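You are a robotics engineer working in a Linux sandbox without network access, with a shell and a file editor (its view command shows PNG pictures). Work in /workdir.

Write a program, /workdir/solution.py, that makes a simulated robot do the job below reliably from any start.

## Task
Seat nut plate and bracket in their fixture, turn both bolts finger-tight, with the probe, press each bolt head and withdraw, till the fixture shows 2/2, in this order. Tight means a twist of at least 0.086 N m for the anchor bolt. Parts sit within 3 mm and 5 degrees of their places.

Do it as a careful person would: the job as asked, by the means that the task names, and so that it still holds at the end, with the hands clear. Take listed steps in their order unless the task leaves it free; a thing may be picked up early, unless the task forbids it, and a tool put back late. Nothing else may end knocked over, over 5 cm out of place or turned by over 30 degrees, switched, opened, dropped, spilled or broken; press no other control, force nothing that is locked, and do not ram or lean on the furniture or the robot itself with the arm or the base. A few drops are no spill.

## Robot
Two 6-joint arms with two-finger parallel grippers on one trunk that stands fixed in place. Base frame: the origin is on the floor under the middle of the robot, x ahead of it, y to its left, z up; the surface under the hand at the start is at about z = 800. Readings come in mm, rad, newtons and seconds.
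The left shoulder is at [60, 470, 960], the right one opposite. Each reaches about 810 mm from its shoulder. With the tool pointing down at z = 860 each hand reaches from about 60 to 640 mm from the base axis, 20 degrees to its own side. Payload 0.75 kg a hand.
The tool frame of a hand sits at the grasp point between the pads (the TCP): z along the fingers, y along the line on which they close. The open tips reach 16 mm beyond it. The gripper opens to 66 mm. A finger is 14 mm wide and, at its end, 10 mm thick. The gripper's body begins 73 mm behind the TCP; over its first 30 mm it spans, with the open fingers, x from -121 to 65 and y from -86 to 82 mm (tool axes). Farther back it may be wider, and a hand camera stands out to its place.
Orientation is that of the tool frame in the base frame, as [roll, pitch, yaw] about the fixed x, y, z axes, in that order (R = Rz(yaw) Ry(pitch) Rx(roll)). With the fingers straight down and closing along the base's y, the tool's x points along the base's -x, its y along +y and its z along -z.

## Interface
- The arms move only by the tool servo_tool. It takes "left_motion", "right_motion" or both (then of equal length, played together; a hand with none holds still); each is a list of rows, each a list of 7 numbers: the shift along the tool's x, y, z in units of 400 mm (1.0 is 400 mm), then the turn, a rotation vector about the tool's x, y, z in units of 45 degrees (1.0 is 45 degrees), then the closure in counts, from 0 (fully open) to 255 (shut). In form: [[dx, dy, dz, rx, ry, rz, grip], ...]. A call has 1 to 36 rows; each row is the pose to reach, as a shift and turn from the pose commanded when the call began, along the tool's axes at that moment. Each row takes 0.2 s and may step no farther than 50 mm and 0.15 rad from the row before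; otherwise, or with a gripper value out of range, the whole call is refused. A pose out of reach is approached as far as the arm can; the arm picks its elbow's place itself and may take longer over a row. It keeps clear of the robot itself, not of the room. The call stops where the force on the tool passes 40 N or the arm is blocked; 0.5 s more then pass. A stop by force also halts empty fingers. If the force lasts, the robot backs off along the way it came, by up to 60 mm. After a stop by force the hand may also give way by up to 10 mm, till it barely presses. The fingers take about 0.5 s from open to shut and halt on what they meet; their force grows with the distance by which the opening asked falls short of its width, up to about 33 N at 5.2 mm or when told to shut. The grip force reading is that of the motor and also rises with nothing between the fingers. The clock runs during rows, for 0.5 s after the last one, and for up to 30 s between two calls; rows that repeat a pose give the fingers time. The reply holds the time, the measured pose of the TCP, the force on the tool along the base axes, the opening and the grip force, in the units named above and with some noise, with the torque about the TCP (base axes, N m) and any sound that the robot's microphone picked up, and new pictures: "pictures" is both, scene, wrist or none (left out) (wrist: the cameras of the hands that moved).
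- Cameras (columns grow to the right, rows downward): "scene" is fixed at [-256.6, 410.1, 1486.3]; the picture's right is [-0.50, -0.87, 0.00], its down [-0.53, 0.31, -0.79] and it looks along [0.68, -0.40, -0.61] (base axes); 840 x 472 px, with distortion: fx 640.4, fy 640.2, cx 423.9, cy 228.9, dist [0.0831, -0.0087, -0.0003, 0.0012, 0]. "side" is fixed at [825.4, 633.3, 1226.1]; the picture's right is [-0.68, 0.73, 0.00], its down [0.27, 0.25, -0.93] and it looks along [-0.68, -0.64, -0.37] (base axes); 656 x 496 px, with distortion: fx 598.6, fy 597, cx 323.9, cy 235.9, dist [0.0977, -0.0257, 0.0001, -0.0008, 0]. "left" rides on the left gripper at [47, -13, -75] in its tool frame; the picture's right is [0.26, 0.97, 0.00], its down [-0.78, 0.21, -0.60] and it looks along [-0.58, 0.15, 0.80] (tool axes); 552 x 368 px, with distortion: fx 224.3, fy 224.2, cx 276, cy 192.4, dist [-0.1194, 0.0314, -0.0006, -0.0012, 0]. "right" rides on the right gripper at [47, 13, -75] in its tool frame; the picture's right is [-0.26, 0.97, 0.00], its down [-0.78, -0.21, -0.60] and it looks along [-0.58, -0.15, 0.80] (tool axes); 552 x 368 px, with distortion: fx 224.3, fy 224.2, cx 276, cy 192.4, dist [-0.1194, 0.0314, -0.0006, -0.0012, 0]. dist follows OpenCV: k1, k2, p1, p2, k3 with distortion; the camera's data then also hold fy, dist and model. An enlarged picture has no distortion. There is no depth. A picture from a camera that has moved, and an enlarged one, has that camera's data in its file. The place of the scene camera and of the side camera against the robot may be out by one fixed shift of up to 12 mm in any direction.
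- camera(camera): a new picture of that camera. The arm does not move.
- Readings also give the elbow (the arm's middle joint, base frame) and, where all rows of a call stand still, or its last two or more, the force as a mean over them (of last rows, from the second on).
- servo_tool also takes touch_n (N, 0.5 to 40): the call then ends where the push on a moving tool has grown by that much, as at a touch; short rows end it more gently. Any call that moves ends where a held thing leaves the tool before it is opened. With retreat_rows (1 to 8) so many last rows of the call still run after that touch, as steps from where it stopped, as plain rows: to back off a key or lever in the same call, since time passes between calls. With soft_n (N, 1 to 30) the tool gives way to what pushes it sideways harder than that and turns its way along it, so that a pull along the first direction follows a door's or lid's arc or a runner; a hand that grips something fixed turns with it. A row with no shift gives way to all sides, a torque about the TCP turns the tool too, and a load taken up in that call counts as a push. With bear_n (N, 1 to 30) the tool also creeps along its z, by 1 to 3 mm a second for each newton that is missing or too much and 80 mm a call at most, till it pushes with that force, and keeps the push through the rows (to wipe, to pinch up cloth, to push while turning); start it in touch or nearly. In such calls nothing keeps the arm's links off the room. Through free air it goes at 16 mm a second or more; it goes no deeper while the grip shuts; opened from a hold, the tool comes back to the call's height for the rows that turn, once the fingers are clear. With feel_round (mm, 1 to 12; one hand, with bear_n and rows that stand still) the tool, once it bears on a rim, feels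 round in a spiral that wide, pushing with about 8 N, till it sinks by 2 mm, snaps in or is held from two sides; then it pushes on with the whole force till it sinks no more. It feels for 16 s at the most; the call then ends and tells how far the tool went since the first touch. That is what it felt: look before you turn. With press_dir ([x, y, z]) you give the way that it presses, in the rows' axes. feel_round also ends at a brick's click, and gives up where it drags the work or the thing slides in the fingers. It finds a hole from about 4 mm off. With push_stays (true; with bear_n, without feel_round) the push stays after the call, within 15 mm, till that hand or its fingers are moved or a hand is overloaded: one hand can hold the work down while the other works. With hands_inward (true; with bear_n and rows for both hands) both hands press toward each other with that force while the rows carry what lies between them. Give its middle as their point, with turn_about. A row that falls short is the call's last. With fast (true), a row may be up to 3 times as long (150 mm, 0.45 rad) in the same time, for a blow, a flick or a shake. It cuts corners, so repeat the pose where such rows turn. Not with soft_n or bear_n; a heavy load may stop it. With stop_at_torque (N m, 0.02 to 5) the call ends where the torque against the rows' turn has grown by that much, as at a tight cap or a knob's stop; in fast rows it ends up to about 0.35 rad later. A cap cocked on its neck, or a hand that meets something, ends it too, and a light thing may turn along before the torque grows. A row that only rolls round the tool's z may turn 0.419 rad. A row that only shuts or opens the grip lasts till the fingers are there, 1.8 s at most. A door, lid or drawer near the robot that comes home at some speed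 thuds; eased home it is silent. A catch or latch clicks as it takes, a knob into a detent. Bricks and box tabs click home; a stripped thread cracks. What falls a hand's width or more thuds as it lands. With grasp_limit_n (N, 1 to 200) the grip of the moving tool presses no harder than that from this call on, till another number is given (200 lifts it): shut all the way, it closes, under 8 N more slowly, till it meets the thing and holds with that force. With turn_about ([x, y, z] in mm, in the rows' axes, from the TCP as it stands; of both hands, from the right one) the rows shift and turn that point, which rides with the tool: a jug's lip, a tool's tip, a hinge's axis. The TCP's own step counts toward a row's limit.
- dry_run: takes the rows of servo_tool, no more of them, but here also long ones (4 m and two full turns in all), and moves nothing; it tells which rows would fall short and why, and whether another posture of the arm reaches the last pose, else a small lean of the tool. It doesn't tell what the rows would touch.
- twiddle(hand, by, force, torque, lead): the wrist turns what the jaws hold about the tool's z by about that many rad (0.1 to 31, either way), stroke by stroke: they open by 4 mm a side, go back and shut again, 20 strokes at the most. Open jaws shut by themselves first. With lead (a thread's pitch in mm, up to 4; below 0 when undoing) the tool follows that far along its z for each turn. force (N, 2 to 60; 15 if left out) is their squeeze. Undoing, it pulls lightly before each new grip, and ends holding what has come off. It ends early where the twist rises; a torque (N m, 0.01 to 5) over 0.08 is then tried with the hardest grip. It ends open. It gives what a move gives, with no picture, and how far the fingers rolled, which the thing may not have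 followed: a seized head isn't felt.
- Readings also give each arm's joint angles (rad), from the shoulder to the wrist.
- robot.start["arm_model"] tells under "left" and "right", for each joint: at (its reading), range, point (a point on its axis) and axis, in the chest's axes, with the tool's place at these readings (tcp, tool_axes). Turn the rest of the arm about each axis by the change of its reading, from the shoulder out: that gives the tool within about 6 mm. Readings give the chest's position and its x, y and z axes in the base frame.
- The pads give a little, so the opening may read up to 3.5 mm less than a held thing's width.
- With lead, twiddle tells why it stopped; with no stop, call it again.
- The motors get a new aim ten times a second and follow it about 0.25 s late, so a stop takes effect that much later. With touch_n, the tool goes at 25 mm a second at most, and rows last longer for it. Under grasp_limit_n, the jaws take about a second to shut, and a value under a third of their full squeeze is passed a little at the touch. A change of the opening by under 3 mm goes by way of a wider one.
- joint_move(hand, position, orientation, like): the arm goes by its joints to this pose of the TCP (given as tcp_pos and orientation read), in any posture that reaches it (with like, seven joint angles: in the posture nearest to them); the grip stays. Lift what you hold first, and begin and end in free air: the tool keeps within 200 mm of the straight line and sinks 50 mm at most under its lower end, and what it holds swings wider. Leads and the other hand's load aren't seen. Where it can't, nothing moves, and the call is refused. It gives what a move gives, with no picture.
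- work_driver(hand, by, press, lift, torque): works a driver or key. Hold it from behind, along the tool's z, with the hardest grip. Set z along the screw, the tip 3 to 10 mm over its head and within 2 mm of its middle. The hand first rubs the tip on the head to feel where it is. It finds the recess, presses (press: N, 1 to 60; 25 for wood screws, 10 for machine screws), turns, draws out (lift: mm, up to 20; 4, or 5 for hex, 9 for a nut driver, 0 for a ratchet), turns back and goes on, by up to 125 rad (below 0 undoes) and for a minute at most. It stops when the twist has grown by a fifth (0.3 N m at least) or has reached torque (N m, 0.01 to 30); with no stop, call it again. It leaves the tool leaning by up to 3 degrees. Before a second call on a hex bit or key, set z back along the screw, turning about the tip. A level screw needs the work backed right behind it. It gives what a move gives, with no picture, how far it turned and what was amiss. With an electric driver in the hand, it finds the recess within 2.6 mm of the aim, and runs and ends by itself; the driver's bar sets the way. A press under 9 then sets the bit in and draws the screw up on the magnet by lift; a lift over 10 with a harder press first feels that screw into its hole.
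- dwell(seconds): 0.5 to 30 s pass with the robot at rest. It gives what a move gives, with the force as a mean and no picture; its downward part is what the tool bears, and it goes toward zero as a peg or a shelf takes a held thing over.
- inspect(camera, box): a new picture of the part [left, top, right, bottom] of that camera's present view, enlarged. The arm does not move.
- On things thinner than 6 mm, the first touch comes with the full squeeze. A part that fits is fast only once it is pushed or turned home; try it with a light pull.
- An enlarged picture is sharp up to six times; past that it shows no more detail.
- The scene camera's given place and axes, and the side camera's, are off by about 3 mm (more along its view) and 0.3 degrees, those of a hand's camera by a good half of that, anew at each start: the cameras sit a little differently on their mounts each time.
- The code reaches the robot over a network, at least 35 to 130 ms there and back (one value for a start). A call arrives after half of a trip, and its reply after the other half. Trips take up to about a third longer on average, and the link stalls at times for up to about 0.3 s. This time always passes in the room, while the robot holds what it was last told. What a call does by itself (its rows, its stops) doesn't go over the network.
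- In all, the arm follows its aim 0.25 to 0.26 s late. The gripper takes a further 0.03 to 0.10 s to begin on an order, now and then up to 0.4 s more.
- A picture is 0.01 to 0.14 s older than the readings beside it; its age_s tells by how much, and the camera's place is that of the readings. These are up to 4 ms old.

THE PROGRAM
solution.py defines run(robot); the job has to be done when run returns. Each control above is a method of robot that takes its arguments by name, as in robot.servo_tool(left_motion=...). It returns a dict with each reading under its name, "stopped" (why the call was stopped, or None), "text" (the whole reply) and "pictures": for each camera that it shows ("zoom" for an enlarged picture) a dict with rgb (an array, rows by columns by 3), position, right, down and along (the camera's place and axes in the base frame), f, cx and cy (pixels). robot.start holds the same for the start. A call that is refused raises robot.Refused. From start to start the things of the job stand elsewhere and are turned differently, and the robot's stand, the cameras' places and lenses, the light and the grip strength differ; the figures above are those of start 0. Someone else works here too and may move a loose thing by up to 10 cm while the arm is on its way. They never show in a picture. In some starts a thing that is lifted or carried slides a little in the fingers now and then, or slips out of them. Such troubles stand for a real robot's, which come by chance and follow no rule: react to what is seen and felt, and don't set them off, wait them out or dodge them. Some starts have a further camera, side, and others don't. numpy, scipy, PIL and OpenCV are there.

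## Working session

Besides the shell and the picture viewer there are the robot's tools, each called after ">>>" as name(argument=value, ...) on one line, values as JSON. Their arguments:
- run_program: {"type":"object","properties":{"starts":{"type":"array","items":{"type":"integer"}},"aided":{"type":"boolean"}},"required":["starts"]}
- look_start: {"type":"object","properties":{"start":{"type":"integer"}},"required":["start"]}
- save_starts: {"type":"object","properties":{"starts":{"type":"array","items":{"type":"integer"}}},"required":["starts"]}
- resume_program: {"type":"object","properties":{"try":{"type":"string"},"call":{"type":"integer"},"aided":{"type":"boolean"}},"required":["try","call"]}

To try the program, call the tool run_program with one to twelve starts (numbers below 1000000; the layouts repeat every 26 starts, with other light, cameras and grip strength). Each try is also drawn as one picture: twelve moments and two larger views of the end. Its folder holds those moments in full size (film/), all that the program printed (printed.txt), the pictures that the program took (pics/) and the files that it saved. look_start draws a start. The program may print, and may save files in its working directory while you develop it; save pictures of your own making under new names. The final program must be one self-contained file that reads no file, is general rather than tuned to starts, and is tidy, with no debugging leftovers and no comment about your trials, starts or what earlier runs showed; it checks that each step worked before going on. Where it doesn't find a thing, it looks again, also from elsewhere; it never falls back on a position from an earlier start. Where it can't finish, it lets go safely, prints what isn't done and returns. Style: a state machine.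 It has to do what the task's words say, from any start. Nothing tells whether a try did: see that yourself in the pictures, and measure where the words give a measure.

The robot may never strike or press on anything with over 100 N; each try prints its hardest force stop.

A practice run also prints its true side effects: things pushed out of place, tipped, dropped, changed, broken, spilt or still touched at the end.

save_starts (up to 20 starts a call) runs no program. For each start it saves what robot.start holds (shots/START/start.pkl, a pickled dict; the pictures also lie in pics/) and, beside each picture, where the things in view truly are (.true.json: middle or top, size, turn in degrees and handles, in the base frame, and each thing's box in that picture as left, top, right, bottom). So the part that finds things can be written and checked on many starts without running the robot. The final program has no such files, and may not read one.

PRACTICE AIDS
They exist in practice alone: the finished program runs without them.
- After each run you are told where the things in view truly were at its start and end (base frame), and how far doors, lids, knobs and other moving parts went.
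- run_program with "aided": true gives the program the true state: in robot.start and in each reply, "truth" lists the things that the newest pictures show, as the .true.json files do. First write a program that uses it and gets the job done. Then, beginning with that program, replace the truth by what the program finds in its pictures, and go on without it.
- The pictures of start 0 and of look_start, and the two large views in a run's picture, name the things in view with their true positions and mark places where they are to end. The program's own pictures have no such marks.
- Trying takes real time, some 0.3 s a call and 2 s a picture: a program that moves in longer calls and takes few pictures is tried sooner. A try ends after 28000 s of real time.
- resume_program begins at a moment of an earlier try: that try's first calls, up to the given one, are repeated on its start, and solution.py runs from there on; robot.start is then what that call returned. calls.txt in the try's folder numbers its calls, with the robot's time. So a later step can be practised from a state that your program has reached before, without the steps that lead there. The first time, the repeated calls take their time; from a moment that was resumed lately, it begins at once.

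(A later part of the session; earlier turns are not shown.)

```bash
cd /workdir && cat sm.py && for s in 59 60 78; do echo "=== $s"; grep -v -E "fit |settle|gap asked" runs/037_start$s/log.txt | cut -c1-220 | tail -50; done
```

```text
import sys,re,glob
run=sys.argv[1]
for d in sorted(glob.glob(f'runs/{run}_start*'),key=lambda d:int(d.split('start')[1])):
    L=open(d+'/log.txt').read().split('\n'); out=[]
    for l in L:
        w=l.split()
        if l.startswith('STATE'): out.append({'survey':'V','seat_plate':'N','seat_bracket':'B','start_bolt':'b','tighten_bolt':'T','press_heads':'P','stow_probe':'S','read_display':'R','withdraw':'W'}.get(w[1],w[1])); last=w[2:4]
        elif l.startswith('SETBACK'): out.append('['+l[8:70].replace('the ','')+']')
        elif l.startswith('LEG') and 'interim' in l: out.append('~'+w[1][0])
        elif 'OVER' in w: out.append('o')
        elif 'NONE' in w: out.append('!')
        elif l.startswith('Traceback'): out.append('EXC')
    print(d.split('start')[1],''.join(out),last)
=== 59
   SCAN block [([304, -257, 809], 0.93, 1.0), ([304, -257, 808], 0.93, 1.0), ([305, 1, 819], 0.42, 0.99), ([515, -203, 837], 0.41, 0.92), ([516, -203, 836], 0.41, 0.92)]
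    46 EXAM block 1 here [0.93, 0.93, 0.93, 0.93] both -0.21 
    48 EXAM block 2 here [0.89, 0.89, 0.89, 0.28] both -0.21 
    50 EXAM block 3 here [0.95, 0.95, 0.95, 0.95] both 0.94 [ 303.8 -254.4  810.6] tilt 0.4
LOCATED block [ 303.6 -254.6  810.8] tilt 0.2 TRUE ([305.0, -250.0, 811.0], -90.0, 0) 6 calls 71s
   SCAN bracket [([429, 170, 819], 0.67, 1.0), ([429, 170, 819], 0.67, 1.0), ([429, 170, 819], 0.67, 1.0), ([429, 170, 819], 0.67, 1.0), ([373, -145, 817], np.float64(0.65), 0.5)]
    53 EXAM bracket 1 here [0.73, 0.73, 0.73, 0.73] both -0.21 
    55 EXAM bracket 2 here [0.74, 0.74, 0.74, 0.74] both 0.74 [429.3 170.4 819. ] tilt 0.2
LOCATED bracket [428.7 170.2 818.9] tilt 0.1 TRUE ([425.0, 177.0, 819.0], -80.0, 0) 5 calls 283s
   SCAN nut plate [([291, 145, 799], 0.9, 1.0), ([291, 145, 799], 0.9, 1.0), ([291, 145, 799], 0.9, 1.0), ([291, 145, 799], 0.9, 1.0), ([516, 169, 824], 0.46, 1.0)]
    57 EXAM nut plate 1 here [0.92, 0.91, 0.91, 0.91] both -0.21 
    59 EXAM nut plate 2 here [0.85, 0.85, 0.85, 0.85] both 0.87 [294.7 145.3 807.1] tilt 1.0
LOCATED nut plate [295.1 145.2 807. ] tilt 0.1 TRUE ([290.0, 150.0, 807.0], -119.0, 0) 4 calls 60s
   SCAN first bolt [([470, -169, 811], 0.78, 1.0), ([460, -278, 809], 0.78, 1.0), ([460, -278, 809], 0.78, 1.0), ([470, -170, 811], 0.72, 1.0), ([352, -146, 839], 0.56, 1.0)]
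    62 EXAM first bolt 1 here [0.65, 0.65, 0.65, 0.64] both -0.21 
    64 EXAM first bolt 2 here [0.75, 0.74, 0.74, 0.74] both -0.21 
    66 EXAM first bolt 3 here [0.59, 0.58, 0.57, 0.53] both 0.61 [ 469.3 -167.3  814.1] tilt 3.3
LOCATED first bolt [ 469.6 -166.8  812.8] tilt 0.0 TRUE ([470.0, -161.0, 813.0], 127.0, 0) 7 calls 250s
   SCAN second bolt [([460, -278, 809], 0.78, 1.0), ([460, -278, 809], 0.78, 1.0), ([352, -146, 839], 0.56, 1.0), ([352, -145, 836], 0.51, 0.96), ([297, -46, 822], 0.42, 1.0)]
    68 EXAM second bolt 1 here [0.73, 0.73, 0.73, 0.72] both -0.21 
    70 EXAM second bolt 2 here [0.68, 0.67, 0.67, 0.67] both -0.21 
    72 EXAM second bolt 3 here [0.63, 0.63, 0.61, 0.6] both 0.67 [ 458.5 -276.4  811.6] tilt 4.2
LOCATED second bolt [ 458.5 -276.3  812.8] tilt 0.0 TRUE ([460.0, -270.0, 813.0], -118.0, 0) 6 calls 228s
LAY probe 7.3855061424778645
    95 TRUTHNEW probe [473.0, -96.0, 897.0] 59.0 1
   SWING probe 0.68 -> 0.68 x1.00 [-0.2   0.52  0.77  0.18  0.11  0.69]
   ENDFOR probe [  4. 330.  15.] hold [ -3.3   6.6 145.3] tilt 1.5
    97 TRUTHNEW probe [418.0, 33.0, 1011.0] 91.0 29
    98 TRUTHNEW probe [376.0, 154.0, 888.0] 128.0 55
    99 TRUTHNEW probe [355.0, 308.0, 848.0] 171.0 83
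    100 TRUTHNEW probe [354.0, 356.0, 839.0] -179.0 88
   SWING probe 0.63 -> 0.63 x1.00 [-0.35 -0.01 -0.25  0.07  0.48 -0.14]
    102 TRUTHNEW probe [355.0, 356.0, 828.0] -178.0 88
   SWING probe 0.66 -> 0.66 x1.01 [-0.23  0.01 -0.63  0.3   0.25 -0.06]
    104 TRUTHNEW probe [355.0, 356.0, 822.0] -179.0 88
   SWING probe 0.67 -> 0.67 x1.00 [-0.06 -0.02 -0.4   0.13  0.2   0.02]
    112 servo_tool TEXT ['left hand out of reach, approached as far as the arm can: row 9 (row 9: joint 5 at its end (1 is at the shoulder); short by 23.0 mm and 0.035 rad)']
SETBACK the left arm is held up
STATE survey 112 23 min
SETBACK row 1 steps farther than a row can; nothing moved
STATE survey 114 23 min
SETBACK row 1 steps farther than a row can; nothing moved
STATE survey 116 23 min
SETBACK row 1 steps farther than a row can; nothing moved
STATE survey 118 23 min
SETBACK row 1 steps farther than a row can; nothing moved
STATE survey 120 23 min
SETBACK row 1 steps farther than a row can; nothing moved
STATE survey 122 23 min
SETBACK row 1 steps farther than a row can; nothing moved
=== 60
LOCATED probe [ 365.1 -118.7  890. ] tilt 0.1 TRUE ([365.0, -121.0, 890.0], 139.0, 0) 8 calls 82s
   SCAN holder [([415, -48, 827], 0.88, 1.0), ([415, -48, 828], 0.88, 1.0), ([415, -48, 827], 0.84, 1.0), ([415, -48, 828], 0.84, 1.0), ([423, 360, 816], 0.4, 1.0)]
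    40 EXAM holder 1 here [0.89, 0.89, 0.89, 0.89] both -0.21 
    42 EXAM holder 2 here [0.82, 0.82, 0.82, 0.82] both 0.85 [413.8 -47.3 830.8] tilt 0.4
LOCATED holder [413.9 -47.8 829.2] tilt 0.2 TRUE None 4 calls 86s
   SCAN block [([304, -46, 810], 0.97, 1.0), ([304, -46, 810], 0.97, 1.0), ([516, 212, 839], 0.43, 1.0), ([515, 161, 841], 0.43, 1.0), ([515, 159, 841], 0.43, 1.0)]
    44 EXAM block 1 here [0.94, 0.94, 0.94, 0.93] both -0.21 
    46 EXAM block 2 here [0.89, 0.89, 0.89, 0.27] both -0.21 
    48 EXAM block 3 here [0.92, 0.92, 0.92, 0.92] both -0.21 
    51 EXAM block 4 here [0.95, 0.95, 0.95, 0.95] both 0.91 [305.4 -47.2 809.5] tilt 0.5
LOCATED block [304.9 -46.4 810.9] tilt 0.2 TRUE ([305.0, -50.0, 811.0], -90.0, 0) 9 calls 102s
   SCAN bracket [([436, 389, 823], 0.72, 0.94), ([436, 389, 822], 0.72, 0.94), ([436, 389, 823], 0.71, 0.94), ([436, 389, 822], 0.71, 0.94), ([407, 346, 817], 0.39, 1.0)]
    53 EXAM bracket 1 here [0.77, 0.77, 0.77, 0.76] both -0.21 
    55 EXAM bracket 2 here [0.7, 0.7, 0.7, 0.7] both 0.72 [433.4 388.8 820.2] tilt 1.1
LOCATED bracket [432.6 388.8 819. ] tilt 0.2 TRUE ([439.0, 385.0, 819.0], -122.0, 0) 4 calls 168s
   SCAN nut plate [([510, 380, 824], 0.44, 1.0), ([530, 588, 791], 0.43, 0.85), ([513, 168, 827], 0.43, 1.0), ([513, 214, 825], 0.43, 1.0), ([517, 169, 823], 0.42, 1.0)]
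    57 EXAM nut plate 1 here [0.48, 0.47, 0.46, 0.46] both -0.21 
    59 EXAM nut plate 2 here [0.46, 0.46, 0.42, 0.42] both 0.35 [496.9 379.2 821. ] tilt 83.0
    61 EXAM nut plate 1 here [0.58, 0.58, 0.58, 0.58] both -0.21 
    63 EXAM nut plate 2 here [0.55, 0.55, 0.5, 0.48] both 0.27 [522.4 601.5 865.5] tilt 64.9
    65 EXAM nut plate 3 here [0.52, 0.52, 0.52, 0.52] both 0.31 [516.4 597.4 847.4] tilt 49.3
    66 servo_tool TEXT ['left hand out of reach, approached as far as the arm can: row 11 (row 11: joint 5 at its end (1 is at the shoulder); short by 35.0 mm and 0.035 rad)']
SETBACK the left arm is held up
STATE survey 67 12 min
    69 servo_tool TEXT ['left hand out of reach, approached as far as the arm can: row 1 (row 1: joint 5 at its end (1 is at the shoulder); short by 50.0 mm and 0.14 rad)']
    87 EXAM nut plate 1 here [0.58, 0.58, 0.58, 0.58] both -0.21 
    89 EXAM nut plate 2 here [0.47, 0.47, 0.45, 0.42] both 0.36 [520.8 606.8 863. ] tilt 64.7
    91 EXAM nut plate 3 here [0.52, 0.51, 0.51, 0.5] both 0.36 [520.8 606.8 863. ] tilt 64.7
    92 servo_tool TEXT ['left hand out of reach, approached as far as the arm can: row 11 (row 11: joint 5 at its end (1 is at the shoulder); short by 40.0 mm and 0.035 rad)']
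SETBACK the left arm is held up
STATE survey 93 15 min
    95 servo_tool TEXT ['left hand out of reach, approached as far as the arm can: row 1 (row 1: joint 5 at its end (1 is at the shoulder); short by 44.0 mm and 0.105 rad)']
    99 servo_tool TEXT ['left hand out of reach, approached as far as the arm can: row 3 (row 3: joint 5 at its end (1 is at the shoulder); short by 4.0 mm and 0.052 rad)']
SETBACK the left arm is held up
STATE survey 99 15 min
    101 servo_tool TEXT ['left hand out of reach, approached as far as the arm can: row 1 (row 1: joint 5 at its end (1 is at the shoulder); short by 28.0 mm and 0.122 rad)']
    104 servo_tool TEXT ['left hand out of reach, approached as far as the arm can: row 1 (row 1: joint 5 at its end (1 is at the shoulder); short by 6.0 mm and 0.017 rad)']
SETBACK the left arm is held up
STATE survey 104 15 min
    106 servo_tool TEXT ['left hand out of reach, approached as far as the arm can: row 1 (row 1: joint 5 at its end (1 is at the shoulder); short by 28.0 mm and 0.122 rad)']
    109 servo_tool TEXT ['left hand out of reach, approached as far as the arm can: row 1 (row 1: joint 5 at its end (1 is at the shoulder); short by 7.0 mm and 0.017 rad)']
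SETBACK the left arm is held up
STATE survey 109 15 min
    111 servo_tool TEXT ['left hand out of reach, approached as far as the arm can: row 1 (row 1: joint 5 at its end (1 is at the shoulder); short by 28.0 mm and 0.122 rad)']
    114 servo_tool TEXT ['left hand out of reach, approached as far as the arm can: row 1 (row 1: joint 5 at its end (1 is at the shoulder); short by 7.0 mm and 0.017 rad)']
SETBACK the left arm is held up
STATE survey 114 15 min
    116 servo_tool TEXT ['left hand out of reach, approached as far as the arm can: row 1 (row 1: joint 5 at its end (1 is at the shoulder); short by 28.0 mm and 0.122 rad)']
    119 servo_tool TEXT ['left hand out of reach, approached as far as the arm can: row 1 (row 1: joint 5 at its end (1 is at the shoulder); short by 8.0 mm and 0.017 rad)']
SETBACK the left arm is held up
=== 78
    75 EXAM second bolt 2 here [0.45, 0.42, 0.4, 0.4] both 0.22 [319.9 221.2 833.6] tilt 18.1
    78 EXAM second bolt 3 here [0.37, 0.36, np.float64(0.3), 0.3] both 0.44 [321.8 212.1 825.4] tilt 20.5
    81 EXAM second bolt 4 here [0.49, 0.49, 0.48, 0.48] both 0.46 [323.5 213.3 824.2] tilt 25.6
    84 EXAM second bolt 1 here [0.68, 0.68, 0.65, 0.63] both -0.21 
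    87 EXAM second bolt 2 here [0.38, 0.32, 0.31, np.float64(0.28)] both 0.27 [327.9  72.3 837.7] tilt 151.2
    91 EXAM second bolt 3 here [np.float64(0.52), np.float64(0.49), np.float64(0.44), 0.43] both 0.36 [341.3  70.4 819.7] tilt 23.9
    95 EXAM second bolt 4 here [np.float64(0.45), 0.31, np.float64(0.29), np.float64(0.26)] both 0.36 [340.6  71.  824.7] tilt 21.3
   SCAN second bolt [([253, 30, 814], 0.53, 0.61), ([322, 211, 829], np.float64(0.47), 1.0), ([324, 194, 824], 0.45, 0.78), ([255, 34, 813], 0.43, 0.8), ([505, 605, 823], 0.41, 1.0)]
    109 EXAM second bolt 1 here [0.48, 0.48, 0.43, 0.38] both -0.21 
    111 EXAM second bolt 2 here [0.56, 0.56, 0.53, 0.52] both 0.50 [251.1  27.2 811. ] tilt 108.0
    113 EXAM second bolt 3 here [0.51, 0.51, 0.5, 0.49] both 0.50 [251.5  27.3 811.1] tilt 115.9
    116 EXAM second bolt 4 here [0.5, 0.5, 0.49, 0.47] both 0.52 [251.2  27.4 812.1] tilt 111.1
LOCATED second bolt [251.   27.8 812.4] tilt 111.4 TRUE ([259.0, 26.0, 811.0], 131.0, 112) 48 calls 866s
END 10.698097578830213
    134 TRUTHNEW anchor bolt [259.0, 27.0, 828.0] 132.0 112
   ENDFOR second bolt [  1. 352.  17.] hold [10.3 -0.9  9.2] tilt 111.3
    135 TRUTHNEW anchor bolt [328.0, 323.0, 845.0] -177.0 112
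    136 TRUTHNEW anchor bolt [361.0, 477.0, 836.0] -150.0 112
    137 TRUTHNEW anchor bolt [363.0, 478.0, 824.0] -149.0 111
    138 TRUTHNEW anchor bolt [362.0, 481.0, 817.0] -148.0 112
    141 TRUTHNEW anchor bolt [361.0, 480.0, 811.0] -148.0 112
    144 EXAM second bolt 1 here [0.5, 0.5, 0.5, 0.49] both -0.21 
    146 EXAM second bolt 2 here [0.52, 0.51, 0.51, 0.46] both 0.50 [349.4 481.2 811.1] tilt 105.0
    148 EXAM second bolt 3 here [0.55, 0.55, 0.53, 0.53] both 0.53 [348.6 481.1 811.6] tilt 106.0
LOCATED second bolt [348.7 481.1 812.3] tilt 111.6 TRUE ([361.0, 480.0, 811.0], -148.0, 112) 6 calls 83s
END 10.111179457650678
    163 TRUTHNEW anchor bolt [358.0, 480.0, 828.0] -147.0 112
   ENDFOR second bolt [115. 431.  17.] hold [ 9.9 -0.5  9.6] tilt 111.6
    164 TRUTHNEW anchor bolt [467.0, 559.0, 831.0] -179.0 112
    165 TRUTHNEW anchor bolt [469.0, 561.0, 821.0] -178.0 113
    166 TRUTHNEW anchor bolt [469.0, 561.0, 815.0] -178.0 113
    171 EXAM second bolt 1 here [0.52, 0.52, 0.52, 0.52] both -0.21 
    172 servo_tool TEXT ['left hand out of reach, approached as far as the arm can: row 7 (row 7: joint 5 at its end (1 is at the shoulder); short by 18.0 mm and 0.0 rad)']
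SETBACK the left arm is held up
STATE survey 172 33 min
SETBACK row 5 steps farther than a row can; nothing moved
STATE survey 174 33 min
SETBACK row 5 steps farther than a row can; nothing moved
STATE survey 176 33 min
    177 servo_tool TEXT ['stopped in row 2 (left hand): the force on the tool passed its limit at 40 N (the readings are from after the stop); the commanded pose is now the measured one']
SETBACK the left arm stopped in row 2 (left hand): the force on the tool passed its limit at 40 N (the readings are from after the stop); the commanded pose is now the measured one
STATE survey 177 33 min
    179 servo_tool TEXT ['left hand out of reach, approached as far as the arm can: row 4 (row 4: joint 5 at its end (1 is at the shoulder); short by 6.0 mm and 0.0 rad)', 'stopped in row 4 (left hand): the force on the 
SETBACK the left arm stopped in row 4 (left hand): the force on the tool passed its limit at 40 N (the readings are from after the stop); the commanded pose is now the measured one
STATE survey 179 33 min
    181 servo_tool TEXT ['left hand out of reach, approached as far as the arm can: row 4 (row 4: joint 5 at its end (1 is at the shoulder); short by 6.0 mm and 0.0 rad)', 'stopped in row 4 (left hand): the force on the 
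SETBACK the left arm stopped in row 4 (left hand): the force on the tool passed its limit at 40 N (the readings are from after the stop); the commanded pose is now the measured one
STATE survey 181 33 min
    183 servo_tool TEXT ['left hand out of reach, approached as far as the arm can: row 4 (row 4: joint 5 at its end (1 is at the shoulder); short by 5.0 mm and 0.0 rad)', 'stopped in row 4 (left hand): the force on the 
SETBACK the left arm stopped in row 4 (left hand): the force on the tool passed its limit at 40 N (the readings are from after the stop); the commanded pose is now the measured one
```

```bash
cd /workdir && cat src/a_geometry.py src/b_shapes.py src/c_models.py
```

```text
import collections
import contextlib
import itertools

import cv2
import numpy as np
from scipy.spatial import ConvexHull
from scipy.spatial.transform import Rotation

DEG = np.pi / 180
X, Y, Z = np.eye(3)


# ---------------------------------------------------------------- geometry (mm, rad, 4 x 4 poses)

def shift(*xyz):
    pose = np.eye(4)
    pose[:3, 3] = np.ravel(xyz)
    return pose


def turn(vector):
    pose = np.eye(4)
    pose[:3, :3] = cv2.Rodrigues(np.asarray(vector, float))[0]
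    return pose


def frame(origin, x, y, z):
    pose = shift(origin)
    pose[:3, :3] = np.column_stack([x, y, z])
    return pose


def inverse(pose):
    back = np.eye(4)
    back[:3, :3] = pose[:3, :3].T
    back[:3, 3] = -pose[:3, :3].T @ pose[:3, 3]
    return back


def carry(pose, points):
    return np.asarray(points, float) @ pose[:3, :3].T + pose[:3, 3]


def unit(v):
    return v / np.maximum(np.linalg.norm(v, axis=-1, keepdims=True), 1e-9)


def length(v):
    return float(np.linalg.norm(v))


def rotation_vector(pose):
    return Rotation.from_matrix(pose[:3, :3]).as_rotvec()


def nudged(pose, twist):
    """The pose, shifted by twist[:3] and turned about its own origin by twist[3:], both in the outer axes."""
    moved = turn(twist[3:]) @ pose
    moved[:3, 3] = pose[:3, 3] + twist[:3]
    return moved


def twist_between(start, end):
    return np.r_[end[:3, 3] - start[:3, 3], rotation_vector(end @ inverse(start))]


def cross_matrix(v):
    return np.array([[0, -v[2], v[1]], [v[2], 0, -v[0]], [-v[1], v[0], 0]])


def lever(arm):
    """Maps a twist about one point to the same motion about a point that lies `arm` from it."""
    matrix = np.eye(6)
    matrix[:3, 3:] = -cross_matrix(arm)
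    return matrix


def spread(mm, degrees, axes=np.eye(4)):
    """The covariance of a twist, from its standard deviations along and about the axes of a pose."""
    sigma = np.r_[np.broadcast_to(mm, 3), np.broadcast_to(degrees, 3) * DEG]
    scaled = np.kron(np.eye(2), axes[:3, :3]) * sigma
    return scaled @ scaled.T


def wrapped(angle, period=2 * np.pi):
    return (angle + period / 2) % period - period / 2


# ---------------------------------------------------------------- shapes made of convex solids

class Solid:
    """A convex solid. A dark one is darker than what surrounds it; a flat mark has no sides."""

    def __init__(self, corners, dark=False, mark=False, creases=True):
        self.corners = np.asarray(corners, float)
        self.low, self.high = self.corners.min(axis=0), self.corners.max(axis=0)
        self.dark, self.mark, self.creases = dark, mark, creases
        self.hull = ConvexHull(self.corners)
        self.planes = np.unique(self.hull.equations.round(5), axis=0)

    def distance(self, points):
        """A lower bound of each point's distance from the solid; below 0 inside it."""
        return (points @ self.planes[:, :3].T + self.planes[:, 3]).max(axis=1)

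    def hides(self, eye, points, margin=-0.15):
        at_eye = self.planes[:, :3] @ eye + self.planes[:, 3] - margin
        at_point = points @ self.planes[:, :3].T + self.planes[:, 3] - margin
        with np.errstate(divide='ignore', invalid='ignore'):
            share = at_eye / (at_eye - at_point)
        enters = np.where((at_eye > 0) & (at_point <= 0), share, 0).max(axis=1)
        leaves = np.where((at_eye <= 0) & (at_point > 0), share, 1).min(axis=1)
        return (enters < leaves) & ~((at_eye > 0) & (at_point > 0)).any(axis=1)

    def edge_samples(self, step):
        """Rows of point, tangent, the two faces' normals, length, is a crease, is dark."""
        rows, normals = [], self.hull.equations[:, :3]
        for face, others in enumerate(self.hull.neighbors):
            for other in others[others > face]:
                bend = normals[face] @ normals[other]
                a, b = self.corners[np.intersect1d(self.hull.simplices[face], self.hull.simplices[other])]
                if bend > 0.9998 or length(b - a) < 0.3:
                    continue
                count = max(1, round(length(b - a) / step))
                for share in (np.arange(count) + 0.5) / count:
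                    rows.append(np.r_[a + share * (b - a), unit(b - a), normals[face], normals[other],
                                      length(b - a) / count, self.creases and bend < 0.8, self.dark])
        return np.array(rows)


def box(x, y, z, **kind):
    return Solid(list(itertools.product(sorted(x), sorted(y), sorted(z))), **kind)


def prism(outline, z, **kind):
    return Solid([(x, y, level) for x, y in outline for level in z], **kind)


def lathe(profile, at=(0, 0), sides=28, **kind):
    """A solid of revolution from (radius, height) pairs."""
    angles = np.arange(sides) * 2 * np.pi / sides
    return Solid([(at[0] + r * np.cos(a), at[1] + r * np.sin(a), z) for r, z in profile for a in angles], **kind)


def disc(radius, z, at=(0, 0), **kind):
    return lathe([(radius, z - 0.05), (radius, z + 0.05)], at, sides=16, mark=True, **kind)


def rounded(half_x, half_y, radius):
    arc = np.linspace(0, np.pi / 2, 4)
    return [(sx * (half_x - radius + radius * np.cos(a)), sy * (half_y - radius + radius * np.sin(a)))
            for sx in (-1, 1) for sy in (-1, 1) for a in arc]


class Shape:
    """A rigid thing, with samples along its edges. It looks the same after each `period` about its z; 0: at any turn.

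    A coloured one has a tint: weights for red, green and blue that tell it from grey.
    """

    def __init__(self, solids, step, period=2 * np.pi, tint=None):
        self.solids = [solid for solid in solids if not solid.mark]
        self.corners = np.vstack([solid.corners for solid in self.solids])
        self.low, self.high = self.corners.min(axis=0), self.corners.max(axis=0)
        self.middle, self.radius = (self.low + self.high) / 2, length(self.high - self.low) / 2
        self.period, self.tint, self.grain = period, tint, float(np.clip(self.radius / 35, 0.6, 2))
        kept = []
        for solid in solids:
            rows = solid.edge_samples(step)
            point, first, second = rows[:, :3], rows[:, 6:9], rows[:, 9:12]
            others = [other for other in self.solids if other is not solid]
            if solid.mark:
                rows = rows[~self.covers(others, point + 0.3 * (first + second))]
            elif others:
                a, b, both = (self.covers(others, point + 0.2 * v) for v in (first - second, second - first, first + second))
                rows = rows[~((a | b) & ~both | a & b)]
            kept.append(rows)
        self.edges = np.vstack(kept)
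        self.cloud = self.edges[np.unique(np.round(self.edges[:, :3] / 7), axis=0, return_index=True)[1], :3]

    @staticmethod
    def covers(solids, points):
        return np.any([solid.distance(points) < 0 for solid in solids], axis=0)

    def hides(self, eye, points, margin=-0.15):
        return np.any([solid.hides(eye, points, margin) for solid in self.solids], axis=0)

    def distance(self, points):
        return np.min([solid.distance(points) for solid in self.solids], axis=0)

    def visible_edges(self, eye):
        """Points, tangents, outward directions, lengths and darkness of the edges that face the eye."""
        edges = self.edges
        sight = eye - edges[:, :3]
        first, second = (edges[:, 6:9] * sight).sum(axis=1) > 0, (edges[:, 9:12] * sight).sum(axis=1) > 0
        outline = first != second
        keep = outline | first & second & (edges[:, 13] > 0)
        keep[keep] = ~self.hides(eye, edges[keep, :3])
        edges = edges[keep]
        return edges[:, :3], edges[:, 3:6], edges[:, 6:9] + edges[:, 9:12], edges[:, 12], edges[:, 14] * outline[keep]


# ---------------------------------------------------------------- the things of the job, each standing on z = 0

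TABLE = 800.0
DECK, REST = 12.0, 26.0                         # heights of the fixture's plate and of the bracket's rests
NEST_X, HOLE_Y = -17.8, 30.0                    # the two bolt holes, on the fixture
PINS, PIN_HEIGHT = ((-25.9, 70.0), (-7.9, -70.0)), 16.8
BRACKET_X, SHEET = -10.8, 2.2                   # the seated bracket's origin, and its thickness
SHANK, BOLT_TOP, PITCH = 16.0, 26.0, 1.5
BOLT_STARTED, BOLT_HOME = 24.0, 14.0            # height of a bolt's tip as it stands in its nut, and when it is tight
PROBE_CAP, SOCKET = 168.0, 5.5                  # the middle of the probe's cap, and how far its end goes over a head
HOLDER_FLOOR, HOLDER_RIM = 7.8, 58.3
SCREEN = ((38.8, 50.0, 82.4), (38.8, -50.0, 82.4), (38.8, -50.0, 60.5), (38.8, 50.0, 60.5))


def fixture_shape(loaded=False):
    solids = [box((-67.3, 67.3), (-105, 105), (0, DECK)), box((38.8, 66), (-59.3, 59.3), (DECK, 87)),
              box((-61.4, -50.5), (-55, 55), (DECK - 0.05, DECK + 0.05), dark=True, mark=True),
              box((38.75, 38.85), (-50, 50), (60.5, 82.4), dark=True, mark=True)]
    black = dict(dark=True, creases=False)
    for side, pin in zip((1, -1), PINS):
        solids += [lathe([(4, REST), (4, REST + 11), (1.8, REST + PIN_HEIGHT)], pin, 16)]
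        solids += [lathe([(5, DECK), (5, DECK + 1)], (x, side * 95.2), 16, **black) for x in (-57.6, 57.6)]
        if not loaded:
            solids += [lathe([(10.8, DECK), (10.8, REST - 0.4)], pin, dark=True),
                       box((NEST_X - 16.7, NEST_X + 16.7), (side * 50.9, side * 55.7), (DECK, 18.8), **black)]
            solids += [box((NEST_X + k * 12.9, NEST_X + k * 16.7), (side * 34.4, side * 50.9), (DECK, 18.8), **black)
                       for k in (1, -1)]
    return Shape(solids, 3)


def bracket_shape():
    half = [(-31, 73), (-19, 85), (28, 85), (31, 82)]
    solids = [prism(half + [(x, -y) for x, y in half], (0, SHEET))]
    solids += [Solid([(x, side * y, z) for x in (28, 31) for side in (1, -1) for y, z in outline])
               for outline in (((80, SHEET), (80, 13.6), (40, 19.7)), ((40, 19.69), (24, 37.8)))]
    solids += [disc(6.3, SHEET, (NEST_X - BRACKET_X, y)) for y in (-HOLE_Y, HOLE_Y)]
    solids += [disc(4.8, SHEET, (x - BRACKET_X, y)) for x, y in PINS]
    solids += [box((-21, 28), (y - 1.9, y + 1.9), (SHEET - 0.05, SHEET + 0.05), mark=True) for y in (-52.2, 0, 52.2)]
    solids += [Solid([(x + e, y, 24.4 + z) for e in (-0.05, 0.05) for y, z in rounded(13, 5.4, 4.5)], mark=True)
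               for x in (28, 31)]
    return Shape(solids, 3)


def finger_shape(gap, whole=False):
    """Both fingers, in the tool's frame: their tapering ends, or the whole of them."""
    levels = [((8.7, -1.3), (0, 1.7), 15.5), ((18.8, -19.4), (5, 24.4), -36)]
    levels += [((28, -28), (5, 25.7), -50), ((28, -28), (5, 25.7), -70)] if whole else []
    return Shape([Solid([(x, side * (gap / 2 + y), z) for xs, ys, z in levels for x in xs for y in ys],
                        dark=True, creases=False) for side in (1, -1)], 30 if whole else 1.5)


FIXTURE, LOADED_FIXTURE, BRACKET = fixture_shape(), fixture_shape(loaded=True), bracket_shape()
PLATE = Shape([prism(rounded(11.9, 50, 2.5), (0, 14))] + [disc(6.1, 14, (0, y)) for y in (-HOLE_Y, HOLE_Y)],
              2.5, np.pi, tint=(0.5, 0.5, -1))
BOLT = Shape([lathe([(4.2, 0), (4.9, 0.8), (4.9, SHANK)], sides=20),
              lathe([(11, SHANK), (11, SHANK + 1.2), (7.5, SHANK + 2.3)]),
              lathe([(8.08, SHANK + 1.8), (8.08, BOLT_TOP - 0.5)], sides=6)], 1.2, np.pi / 3)
PROBE = Shape([lathe([(13, 0), (13, 26), (9, 30)], dark=True), lathe([(9, 30), (9, 42)], dark=True),
               lathe([(9.3, 42), (9.3, 57)]), lathe([(9, 57), (9, 68)], dark=True),
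               lathe([(10.5, 68), (17, 79), (17, 85)]), lathe([(16, 85), (16, 153)], dark=True),
               lathe([(17, 153), (17, 176), (14, 180)])], 3, 0)
HOLDER = Shape([box((-35, 35), (-35, 35), (0, HOLDER_FLOOR), dark=True), lathe([(21.1, HOLDER_FLOOR), (21.1, HOLDER_RIM)]),
                disc(17.3, HOLDER_RIM), box((-33.3, -23.1), (-20, 20), (7.75, 7.85), mark=True)], 3)
BLOCK = Shape([prism(rounded(16, 40, 3), (0, 21.8))] + [disc(5.8, 21.8, (0, y), dark=True) for y in (-22, 22)],
              2.5, np.pi, tint=(-1, 0, 1))

# the tilts at which the round things can rest
BOLT_ON_TIP, BOLT_HEAD_UP, BOLT_HEAD_DOWN, BOLT_ON_HEAD = np.array([0, 66, 112, 180]) * DEG
STANCES = {BOLT: (BOLT_ON_TIP, BOLT_HEAD_UP, BOLT_HEAD_DOWN, BOLT_ON_HEAD), PROBE: (0, 88.5 * DEG)}


def unspun(shape, pose, like):
    """A round thing's pose, turned about its own z to come nearest to another pose."""
    axes = pose[:3, :3].T @ like[:3, :3]
    return pose @ turn(Z * np.arctan2(axes[1, 0] - axes[0, 1], axes[0, 0] + axes[1, 1])) if shape in STANCES else pose


def resting(shape, x, y, heading=0.0, tilt=0.0, level=TABLE):
    """A thing's pose on the bench, its middle at x, y and its z tilted toward the heading."""
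    pose = turn(Z * heading) @ turn(Y * tilt)
    middle = carry(pose, shape.middle)
    return shift(x - middle[0], y - middle[1], level - carry(pose, shape.corners)[:, 2].min()) @ pose


def tilt_of(pose):
    return float(np.arccos(np.clip(pose[2, 2], -1, 1)))


def nearest_stance(pose):
    return min(STANCES[BOLT], key=lambda tilt: abs(tilt - tilt_of(pose)))


def heading_of(pose):
    """Where a tilted thing's z points, or an upright one's x."""
    return float(np.arctan2(*pose[1::-1, 2 if 20 * DEG < tilt_of(pose) < 160 * DEG else 0]))
```

```bash
cd /workdir && cat src/d_view.py src/e_linkage.py src/f_belief.py
```

```text
# ---------------------------------------------------------------- pictures and fitting shapes to them

class Fit:
    """A pose found in a picture, how much of the shape's outline supports it, and how well it is pinned down."""

    def __init__(self, pose, support=0.0, seen=0.0, information=np.zeros((6, 6)), outline=0.0):
        self.pose, self.support, self.seen, self.information = pose, support, seen, information
        self.evidence = (support - 0.3) * outline

    @property
    def merit(self):
        return self.support - 0.3 * max(0.7 - self.seen, 0)


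class View:
    """An undistorted picture, its camera's pose, and what is known to block its sight."""

    def __init__(self, picture, camera=None):
        self.rgb = np.ascontiguousarray(picture['rgb'])
        self.f, self.centre = picture['f'], np.array([picture['cx'], picture['cy']])
        self.size = np.array(self.rgb.shape[1::-1])
        self.camera = self.given_camera(picture) if camera is None else camera
        self.blockers, self.source, self.mask = [], None, None
        self._slopes, self._responses = {}, {}

    @staticmethod
    def given_camera(picture):
        camera = frame(picture['position'], picture['right'], picture['down'], picture['along'])
        return shift(camera[:3, 3]) @ turn(rotation_vector(camera))

    @property
    def eye(self):
        return self.camera[:3, 3]

    def project(self, points):
        local = carry(inverse(self.camera), points)
        return self.centre + self.f * local[..., :2] / np.maximum(local[..., 2:], 1e-3)

    def ray(self, pixel):
        flat = (np.asarray(pixel, float) - self.centre) / self.f
        return np.concatenate([flat, np.ones_like(flat[..., :1])], axis=-1) @ self.camera[:3, :3].T

    def on_level(self, pixel, z):
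        ray = self.ray(pixel)
        return self.eye + ray * (z - self.eye[2]) / ray[..., 2:]

    def scale(self, point):
        """Pixels to the millimetre at a point."""
        return self.f / max((point - self.eye) @ self.camera[:3, 2], 10.0)

    def shows(self, points, border=2):
        points = np.atleast_2d(points)
        pixels = self.project(points)
        shown = ((pixels > border) & (pixels < self.size - 1 - border)).all(axis=1)
        for shape, pose, margin in self.blockers:
            back = inverse(pose)
            shown[shown] = ~shape.hides(carry(back, self.eye), carry(back, points[shown]), margin)
        return shown

    def from_above(self, points, border, scale):
        """The bench around some points as a camera in the same place would show it if it looked straight down."""
        height = self.eye[2] - TABLE
        low, high = (points[:, :2].min(axis=0) - border - self.eye[:2]), (points[:, :2].max(axis=0) + border - self.eye[:2])
        width, depth = ((high - low) * scale).astype(int)
        top = View(dict(rgb=np.zeros((depth, width, 3), np.uint8), f=scale * height, cx=-low[0] * scale, cy=high[1] * scale),
                   frame(self.eye, X, -Y, -Z))
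        ground = top.on_level(np.dstack(np.meshgrid(np.arange(width), np.arange(depth))), TABLE)
        smooth = cv2.GaussianBlur(self.rgb, (0, 0), max(0.35 * self.scale(points.mean(axis=0)) / scale, 0.3))
        top.rgb = cv2.remap(smooth, self.project(ground).astype(np.float32), None, cv2.INTER_LINEAR,
                            borderMode=cv2.BORDER_REPLICATE)
        top.mask = np.zeros((depth, width), np.uint8)
        corners = np.array([(3, 3), (self.size[0] - 4, 3), self.size - 4, (3, self.size[1] - 4)])
        cv2.fillConvexPoly(top.mask, top.project(self.eye + self.ray(corners)).clip(-9999, 9999).astype(np.int32), 1)
        return top

    def pass_over(self, shape, pose, whole):
        """Keeps a known thing out of searches: all that it covers, or just its edges."""
        if whole:
            for solid in shape.solids:
                hull = cv2.convexHull(self.project(carry(pose, solid.corners)).clip(-9999, 9999).astype(np.int32))
                cv2.fillConvexPoly(self.mask, hull, 0)
        for pixel in self.project(carry(pose, shape.visible_edges(carry(inverse(pose), self.eye))[0])).clip(-9999, 9999):
            cv2.circle(self.mask, pixel.astype(int).tolist(), int(2.5 * self.scale(pose[:3, 3])), 0, -1)

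    def outline(self, shape, pose):
        """The shape's visible edge samples: points, pixels, outward normals, weights, darkness; and their share."""
        points, tangents, outward, lengths, dark = shape.visible_edges(carry(inverse(pose), self.eye))
        points, tangents, outward = carry(pose, points), tangents @ pose[:3, :3].T, outward @ pose[:3, :3].T
        pixels = self.project(points)
        along = self.project(points + 0.1 * tangents) - pixels
        normals = unit(along[:, ::-1] * [1, -1])
        normals *= np.where(((self.project(points + 0.1 * outward) - pixels) * normals).sum(axis=1) < 0, -1, 1)[:, None]
        weights = lengths * np.linalg.norm(np.cross(tangents, unit(points - self.eye)), axis=1)
        shown = self.shows(points)
        return (points[shown], pixels[shown], normals[shown], weights[shown], dark[shown],
                weights[shown].sum() / max(weights.sum(), 1e-9))

    def slopes(self, blur):
        if blur not in self._slopes:
            smooth = cv2.GaussianBlur(np.sqrt(self.rgb.astype(np.float32) + 12) * 22, (0, 0), blur)
            self._slopes[blur] = [cv2.Scharr(smooth, cv2.CV_32F, *order, scale=(blur + 0.6) / 32) for order in ((1, 0), (0, 1))]
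        return self._slopes[blur]

    @staticmethod
    def edge_strength(dx, dy, nx, ny):
        """How strongly the colour changes across a direction and not along it, and whether it gets lighter."""
        across, along = dx * nx + dy * ny, dx * ny - dy * nx
        strength = np.sqrt((across ** 2).mean(axis=-1)) - np.sqrt((along ** 2).mean(axis=-1))
        return np.maximum(strength, 0), across.sum(axis=-1) > 0

    def responses(self, shrink):
        """Edge maps for 16 signed directions, on a picture made smaller by `shrink`."""
        if shrink not in self._responses:
            dx, dy = (slope[::shrink, ::shrink] for slope in self.slopes(max(0.8, 0.5 * shrink)))
            rising, falling = [], []
            for angle in np.arange(8) * np.pi / 8:
                strength, lighter = self.edge_strength(dx, dy, np.float32(np.cos(angle)), np.float32(np.sin(angle)))
                strength = strength ** 2 / (strength ** 2 + 20) * (1 if self.mask is None else self.mask[::shrink, ::shrink])
                for maps, side in ((rising, lighter), (falling, ~lighter)):
                    wide = cv2.dilate(strength * side, np.ones((3, 3), np.uint8))
                    maps.append(0.5 * (wide + strength * side))
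            self._responses[shrink] = rising + falling
        return self._responses[shrink]

    def search(self, shape, poses, reach, level=False):
        """Tries each pose at every shift in the picture of up to `reach` mm; gives the best of each, best first."""
        scale = self.scale(carry(poses[0], shape.middle))
        shrink = int(np.clip(round(shape.grain * scale), 1, 8))
        radius = int(min(reach * scale, self.size.max()) / shrink) + 1
        signed = [np.pad(m, radius + 1) for m in self.responses(shrink)]
        either = [np.maximum(a, b) for a, b in zip(signed[:8], signed[8:])] * 2
        found, width = [], 2 * radius + 1
        for pose in poses:
            _, pixels, normals, weights, dark, share = self.outline(shape, pose)
            if len(pixels) < 8:
                continue
            total = np.zeros((width, width), np.float32)
            bins = np.round(np.arctan2(normals[:, 1], normals[:, 0]) * 8 / np.pi).astype(int) % 16
            for (u, v), index, weight, is_dark in zip(np.round(pixels / shrink).astype(int) + 1, bins, weights, dark):
                total += (signed if is_dark else either)[index][v:v + width, u:u + width] * np.float32(weight)
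            _, best, _, place = cv2.minMaxLoc(total)
            middle = carry(pose, shape.middle)
            pixel = self.project(middle) + (np.array(place) - radius) * shrink
            moved = self.on_level(pixel, middle[2]) if level else self.eye + unit(self.ray(pixel)) * length(middle - self.eye)
            found.append(Fit(shift(moved - middle) @ pose, best / weights.sum(), share))
        return sorted(found, key=lambda fit: -fit.support)

    def edges_near(self, pixels, normals, dark, reach):
        """The edges within `reach` pixels of each sample, along its normal: their offsets and strengths."""
        blur = 0.8 if reach < 8 else 1.3
        steps = np.arange(-np.ceil(reach) - 1, np.ceil(reach) + 1.5)
        grid = (pixels[:, None] + normals[:, None] * steps[:, None]).astype(np.float32)
        dx, dy = (cv2.remap(slope, grid, None, cv2.INTER_LINEAR) for slope in self.slopes(blur))
        strength, lighter = self.edge_strength(dx, dy, normals[:, 0, None, None], normals[:, 1, None, None])
        strength = strength * (lighter | (dark[:, None] == 0))
        before, here, after = strength[:, :-2], strength[:, 1:-1], strength[:, 2:]
        offsets = steps[1:-1] + 0.5 * (after - before) / np.maximum(2 * here - before - after, 1e-6)
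        peak = (here >= before) & (here > after)
        return np.where(peak, offsets, 0), np.where(peak, here, 0)

    def refine(self, shape, pose, expected, doubt, reach=2.5):
        """Pulls a pose onto the edges within `reach` mm, held to the expected pose as far as its covariance says."""
        scale = self.scale(carry(pose, shape.middle))
        prior, tight = np.linalg.inv(doubt), max(0.8, 0.2 * scale)
        for width in np.geomspace(max(reach * scale / 1.5, tight), tight, 5):
            points, pixels, normals, weights, dark, share = self.outline(shape, pose)
            if len(points) < 8:
                return Fit(pose)
            offsets, strengths = self.edges_near(pixels, normals, dark, 2.5 * width)
            sure = strengths ** 2 / (strengths ** 2 + 12)
            local = carry(inverse(self.camera), points)
            pull = np.c_[normals, -(normals * local[:, :2]).sum(axis=1) / local[:, 2]] * self.f / local[:, 2:]
            pull = pull @ self.camera[:3, :3].T
            jacobian = np.c_[pull, np.cross(points - pose[:3, 3], pull)]
            twist, error = np.zeros(6), twist_between(expected, pose)
            for _ in range(5):
                near = np.exp(-0.5 * ((offsets - (jacobian @ twist)[:, None]) / width) ** 2)
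                votes = sure * (strengths + 10) / 20 * near
                trust = votes.sum(axis=1) / (votes.sum(axis=1) + 0.15)
                target = (votes * offsets).sum(axis=1) / (votes.sum(axis=1) + 1e-9)
                weight = trust * weights / weights.sum() * min(60, weights.sum() * scale / 8) / width ** 2
                information = jacobian.T @ (jacobian * weight[:, None])
                twist = np.linalg.solve(information + prior, jacobian.T @ (weight * target) - prior @ error)
            pose = nudged(pose, twist)
        near = np.exp(-0.5 * ((offsets - (jacobian @ twist)[:, None]) / (1.3 * width)) ** 2)
        support = float((sure * near).max(axis=1) @ weights / weights.sum())
        return Fit(pose, support * (0.7 if self.lacks_tint(shape, pose) else 1), share, information, weights.sum())

    def lacks_tint(self, shape, pose):
        points = carry(pose, shape.middle + np.outer(np.linspace(-0.85, 0.85, 15) * shape.high[1], Y))
        columns, rows = self.project(points[self.shows(points)]).astype(int).T
        colours = self.rgb[rows, columns] + 1.0
        return shape.tint is not None and len(rows) > 2 and np.median(colours @ shape.tint / colours.max(axis=1)) < 0.15

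    def vagueness(self, shape, pose):
        """The doubt that any one picture leaves: mostly in the distance, which it tells only by a thing's size."""
        ray = carry(pose, shape.middle) - self.eye
        doubt = spread(0.06 + length(ray) / 1500, 0.2)
        doubt[:3, :3] += np.outer(ray, ray) * (0.004 ** 2 + (0.25 / shape.radius) ** 2)
        return doubt

    def locate(self, shape, expected, doubt):
        """The best fit of a shape within its doubt: straight from the expected pose, or after a search around it."""
        ray = unit(carry(expected, shape.middle) - self.eye)
        about_middle = cross_matrix(ray) @ lever(expected[:3, :3] @ shape.middle)[:3]
        sigma = np.sqrt(np.diag(about_middle @ doubt @ about_middle.T))
        axis = expected[:3, 2]
        spin = min(2.5 * np.sqrt(axis @ doubt[3:, 3:] @ axis), shape.period / 2)
        reach = 3 * sigma.max()
        fits = [self.refine(shape, expected, expected, doubt, np.clip(reach / 2, 1.2, 3))]
        if reach > 2.5 or spin * shape.radius > 2.5:
            count = int(spin * shape.radius / 3)
            turned = [expected @ turn(Z * angle) for angle in np.arange(-count, count + 1) * spin / (count + 0.5)]
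            rough = self.search(shape, turned, reach + 1)
            fits += [self.refine(shape, fit.pose, expected, doubt, 2.4 * shape.grain) for fit in rough[:2]]

        def merit(fit):
            twist = twist_between(expected, fit.pose)
            return fit.support - 0.002 * twist @ np.linalg.solve(doubt, twist)
        best = max(fits, key=merit)
        return self.refine(shape, best.pose, expected, doubt, 1.2) if merit(best) > 0.8 * best.support else Fit(expected)

    def agree(self, other, shape, fit, doubt):
        """Takes a fit in this picture to another picture and back; gives the pose and support that both bear out."""
        def left_by(view, found):
            return np.linalg.inv(np.linalg.inv(doubt) + found.information) + view.vagueness(shape, found.pose) + spread(0.6, 0.3)
        there = other.locate(shape, fit.pose, left_by(self, fit) + other.vagueness(shape, fit.pose))
        back = self.refine(shape, there.pose, there.pose, left_by(other, there) + self.vagueness(shape, there.pose), 1.5)
        share = left_by(other, there) @ np.linalg.inv(left_by(other, there) + left_by(self, back))
        support = min(there.support, back.support) * 0.6 + max(there.support, back.support) * 0.4
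        return Fit(nudged(there.pose, share @ twist_between(there.pose, back.pose)), support, (there.seen + back.seen) / 2)


# ---------------------------------------------------------------- one arm's links and joints

class Linkage:
    """Shoulder turn, shoulder lift, elbow, forearm roll, wrist bend and tool roll; the elbow points up."""
    UPPER, FORE, HAND, KINK = 305.85, 300.0, 199.7, 0.196

    def __init__(self, start, side):
        model = start['arm_model'][side]
        self.shoulder = np.round(np.add(start['chest position'], model['point'][1]))
        mirror = np.sign(model['axis'][0][2])
        self.senses = np.array([mirror, 1, 1, mirror, 1, mirror])
        self.low, self.high = np.sort(np.delete(model['range'], 2, axis=0).T * self.senses, axis=0)

    def frames(self, q):
        """For each joint a frame whose origin lies on its axis, and last the tool's."""
        steps = (turn(Z * q[0]), turn(Y * (q[1] + self.KINK)), shift(Z * self.UPPER) @ turn(Y * (q[2] - self.KINK)),
                 turn(Z * q[3]), shift(Z * self.FORE) @ turn(Y * q[4]), turn(Z * q[5]), shift(Z * self.HAND))
        return list(itertools.accumulate(steps, np.matmul, initial=shift(self.shoulder)))[1:]

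    def tool(self, q):
        return self.frames(q)[-1]

    def jacobian(self, q):
        *joints, tool = self.frames(q)
        axes = np.array([joint[:3, column] for joint, column in zip(joints, (2, 1, 1, 2, 1, 2))])
        return np.c_[np.cross(axes, [tool[:3, 3] - joint[:3, 3] for joint in joints]), axes].T

    def to_wrist(self, poses):
        return poses[..., :3, 3] - self.HAND * poses[..., :3, 2] - self.shoulder

    def spare_reach(self, poses):
        return self.UPPER + self.FORE - np.linalg.norm(self.to_wrist(poses), axis=-1)

    def solve(self, poses, spare=1.0):
        """The joint angles for poses; where one is too far, the wrist is drawn back toward the shoulder."""
        x, y, z = np.moveaxis(self.to_wrist(poses), -1, 0)
        span = np.clip(np.sqrt(x * x + y * y + z * z), 50, self.UPPER + self.FORE - spare)
        bend = np.arccos((span ** 2 - self.UPPER ** 2 - self.FORE ** 2) / (2 * self.UPPER * self.FORE))
        heading = np.arctan2(y, x)
        lift = np.arctan2(np.hypot(x, y), z) - np.arctan2(self.FORE * np.sin(bend), self.UPPER + self.FORE * np.cos(bend))
        (cos_h, cos_p), (sin_h, sin_p) = np.cos([heading, lift + bend]), np.sin([heading, lift + bend])
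        rows = np.moveaxis(poses[..., :3, :3], (-2, -1), (0, 1))
        outward = cos_h * rows[0] + sin_h * rows[1]
        forearm = sin_p * outward + cos_p * rows[2]
        roll = np.arctan2(cos_h * rows[1, 2] - sin_h * rows[0, 2], cos_p * outward[2] - sin_p * rows[2, 2])
        return np.stack([heading, lift - self.KINK, bend + self.KINK, roll, np.arccos(np.clip(forearm[2], -1, 1)),
                         np.arctan2(forearm[1], -forearm[0])], axis=-1)


# ---------------------------------------------------------------- what is believed, and how surely

class Belief:
    """One Kalman filter over the joints' offsets, the cameras' mounts and the things' poses: six numbers a part."""

    def __init__(self):
        self.parts, self.covariance = [], np.zeros((0, 0))

    def block(self, part):
        if part not in self.parts:
            self.parts.append(part)
            self.covariance = np.pad(self.covariance, (0, 6))
        return slice(6 * self.parts.index(part), 6 * self.parts.index(part) + 6)

    def reset(self, part, doubt, links=()):
        """Gives a part a fresh error: one of its own with this covariance, on top of that of the linked parts."""
        block = self.block(part)
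        shared, total = self.reading(links) @ self.covariance, self.doubt(links) + doubt
        self.covariance[block], self.covariance[:, block] = shared, shared.T
        self.covariance[block, block] = total

    def loosen(self, part, doubt):
        block = self.block(part)
        self.covariance[block, block] += doubt

    def reading(self, links):
        matrix = np.zeros((6, len(self.covariance)))
        for part, link in links:
            matrix[:, self.block(part)] += link
        return matrix

    def doubt(self, links):
        matrix = self.reading(links)
        return matrix @ self.covariance @ matrix.T

    def learn(self, links, doubt, twist, information):
        """Takes in that a fit, begun with this doubt, moved by this twist and gained this information."""
        gain = self.covariance @ self.reading(links).T @ np.linalg.inv(doubt)
        self.covariance -= gain @ (doubt - np.linalg.inv(np.linalg.inv(doubt) + information)) @ gain.T
        self.covariance = (self.covariance + self.covariance.T) / 2
        for part, correction in zip(self.parts, (gain @ twist).reshape(-1, 6)):
            part.correct(correction)


class Body:
    """Something with an estimated pose: in the base frame, or in the frame of the hand that it rides on."""

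    def __init__(self, name, shape=None):
        self.name, self.shape, self.local, self.rider = name, shape, None, None
        self.examined, self.last_seen = False, None

    @property
    def found(self):
        return self.local is not None

    @property
    def pose(self):
        return self.local if self.rider is None else self.rider.pose @ self.local

    @property
    def middle(self):
        return carry(self.pose, self.shape.middle)

    def correct(self, twist):
        self.local = nudged(self.local, twist)

    def links(self, point):
        """How the errors of the filter's parts move a point that is fixed to this body."""
        if self.rider is None:
            return [(self, lever(point - self.pose[:3, 3]))]
        tool = self.rider.pose
        return [(self, lever(point - self.pose[:3, 3]) @ np.kron(np.eye(2), tool[:3, :3])),
                (self.rider, lever(point - tool[:3, 3]) @ self.rider.jacobian)]
```

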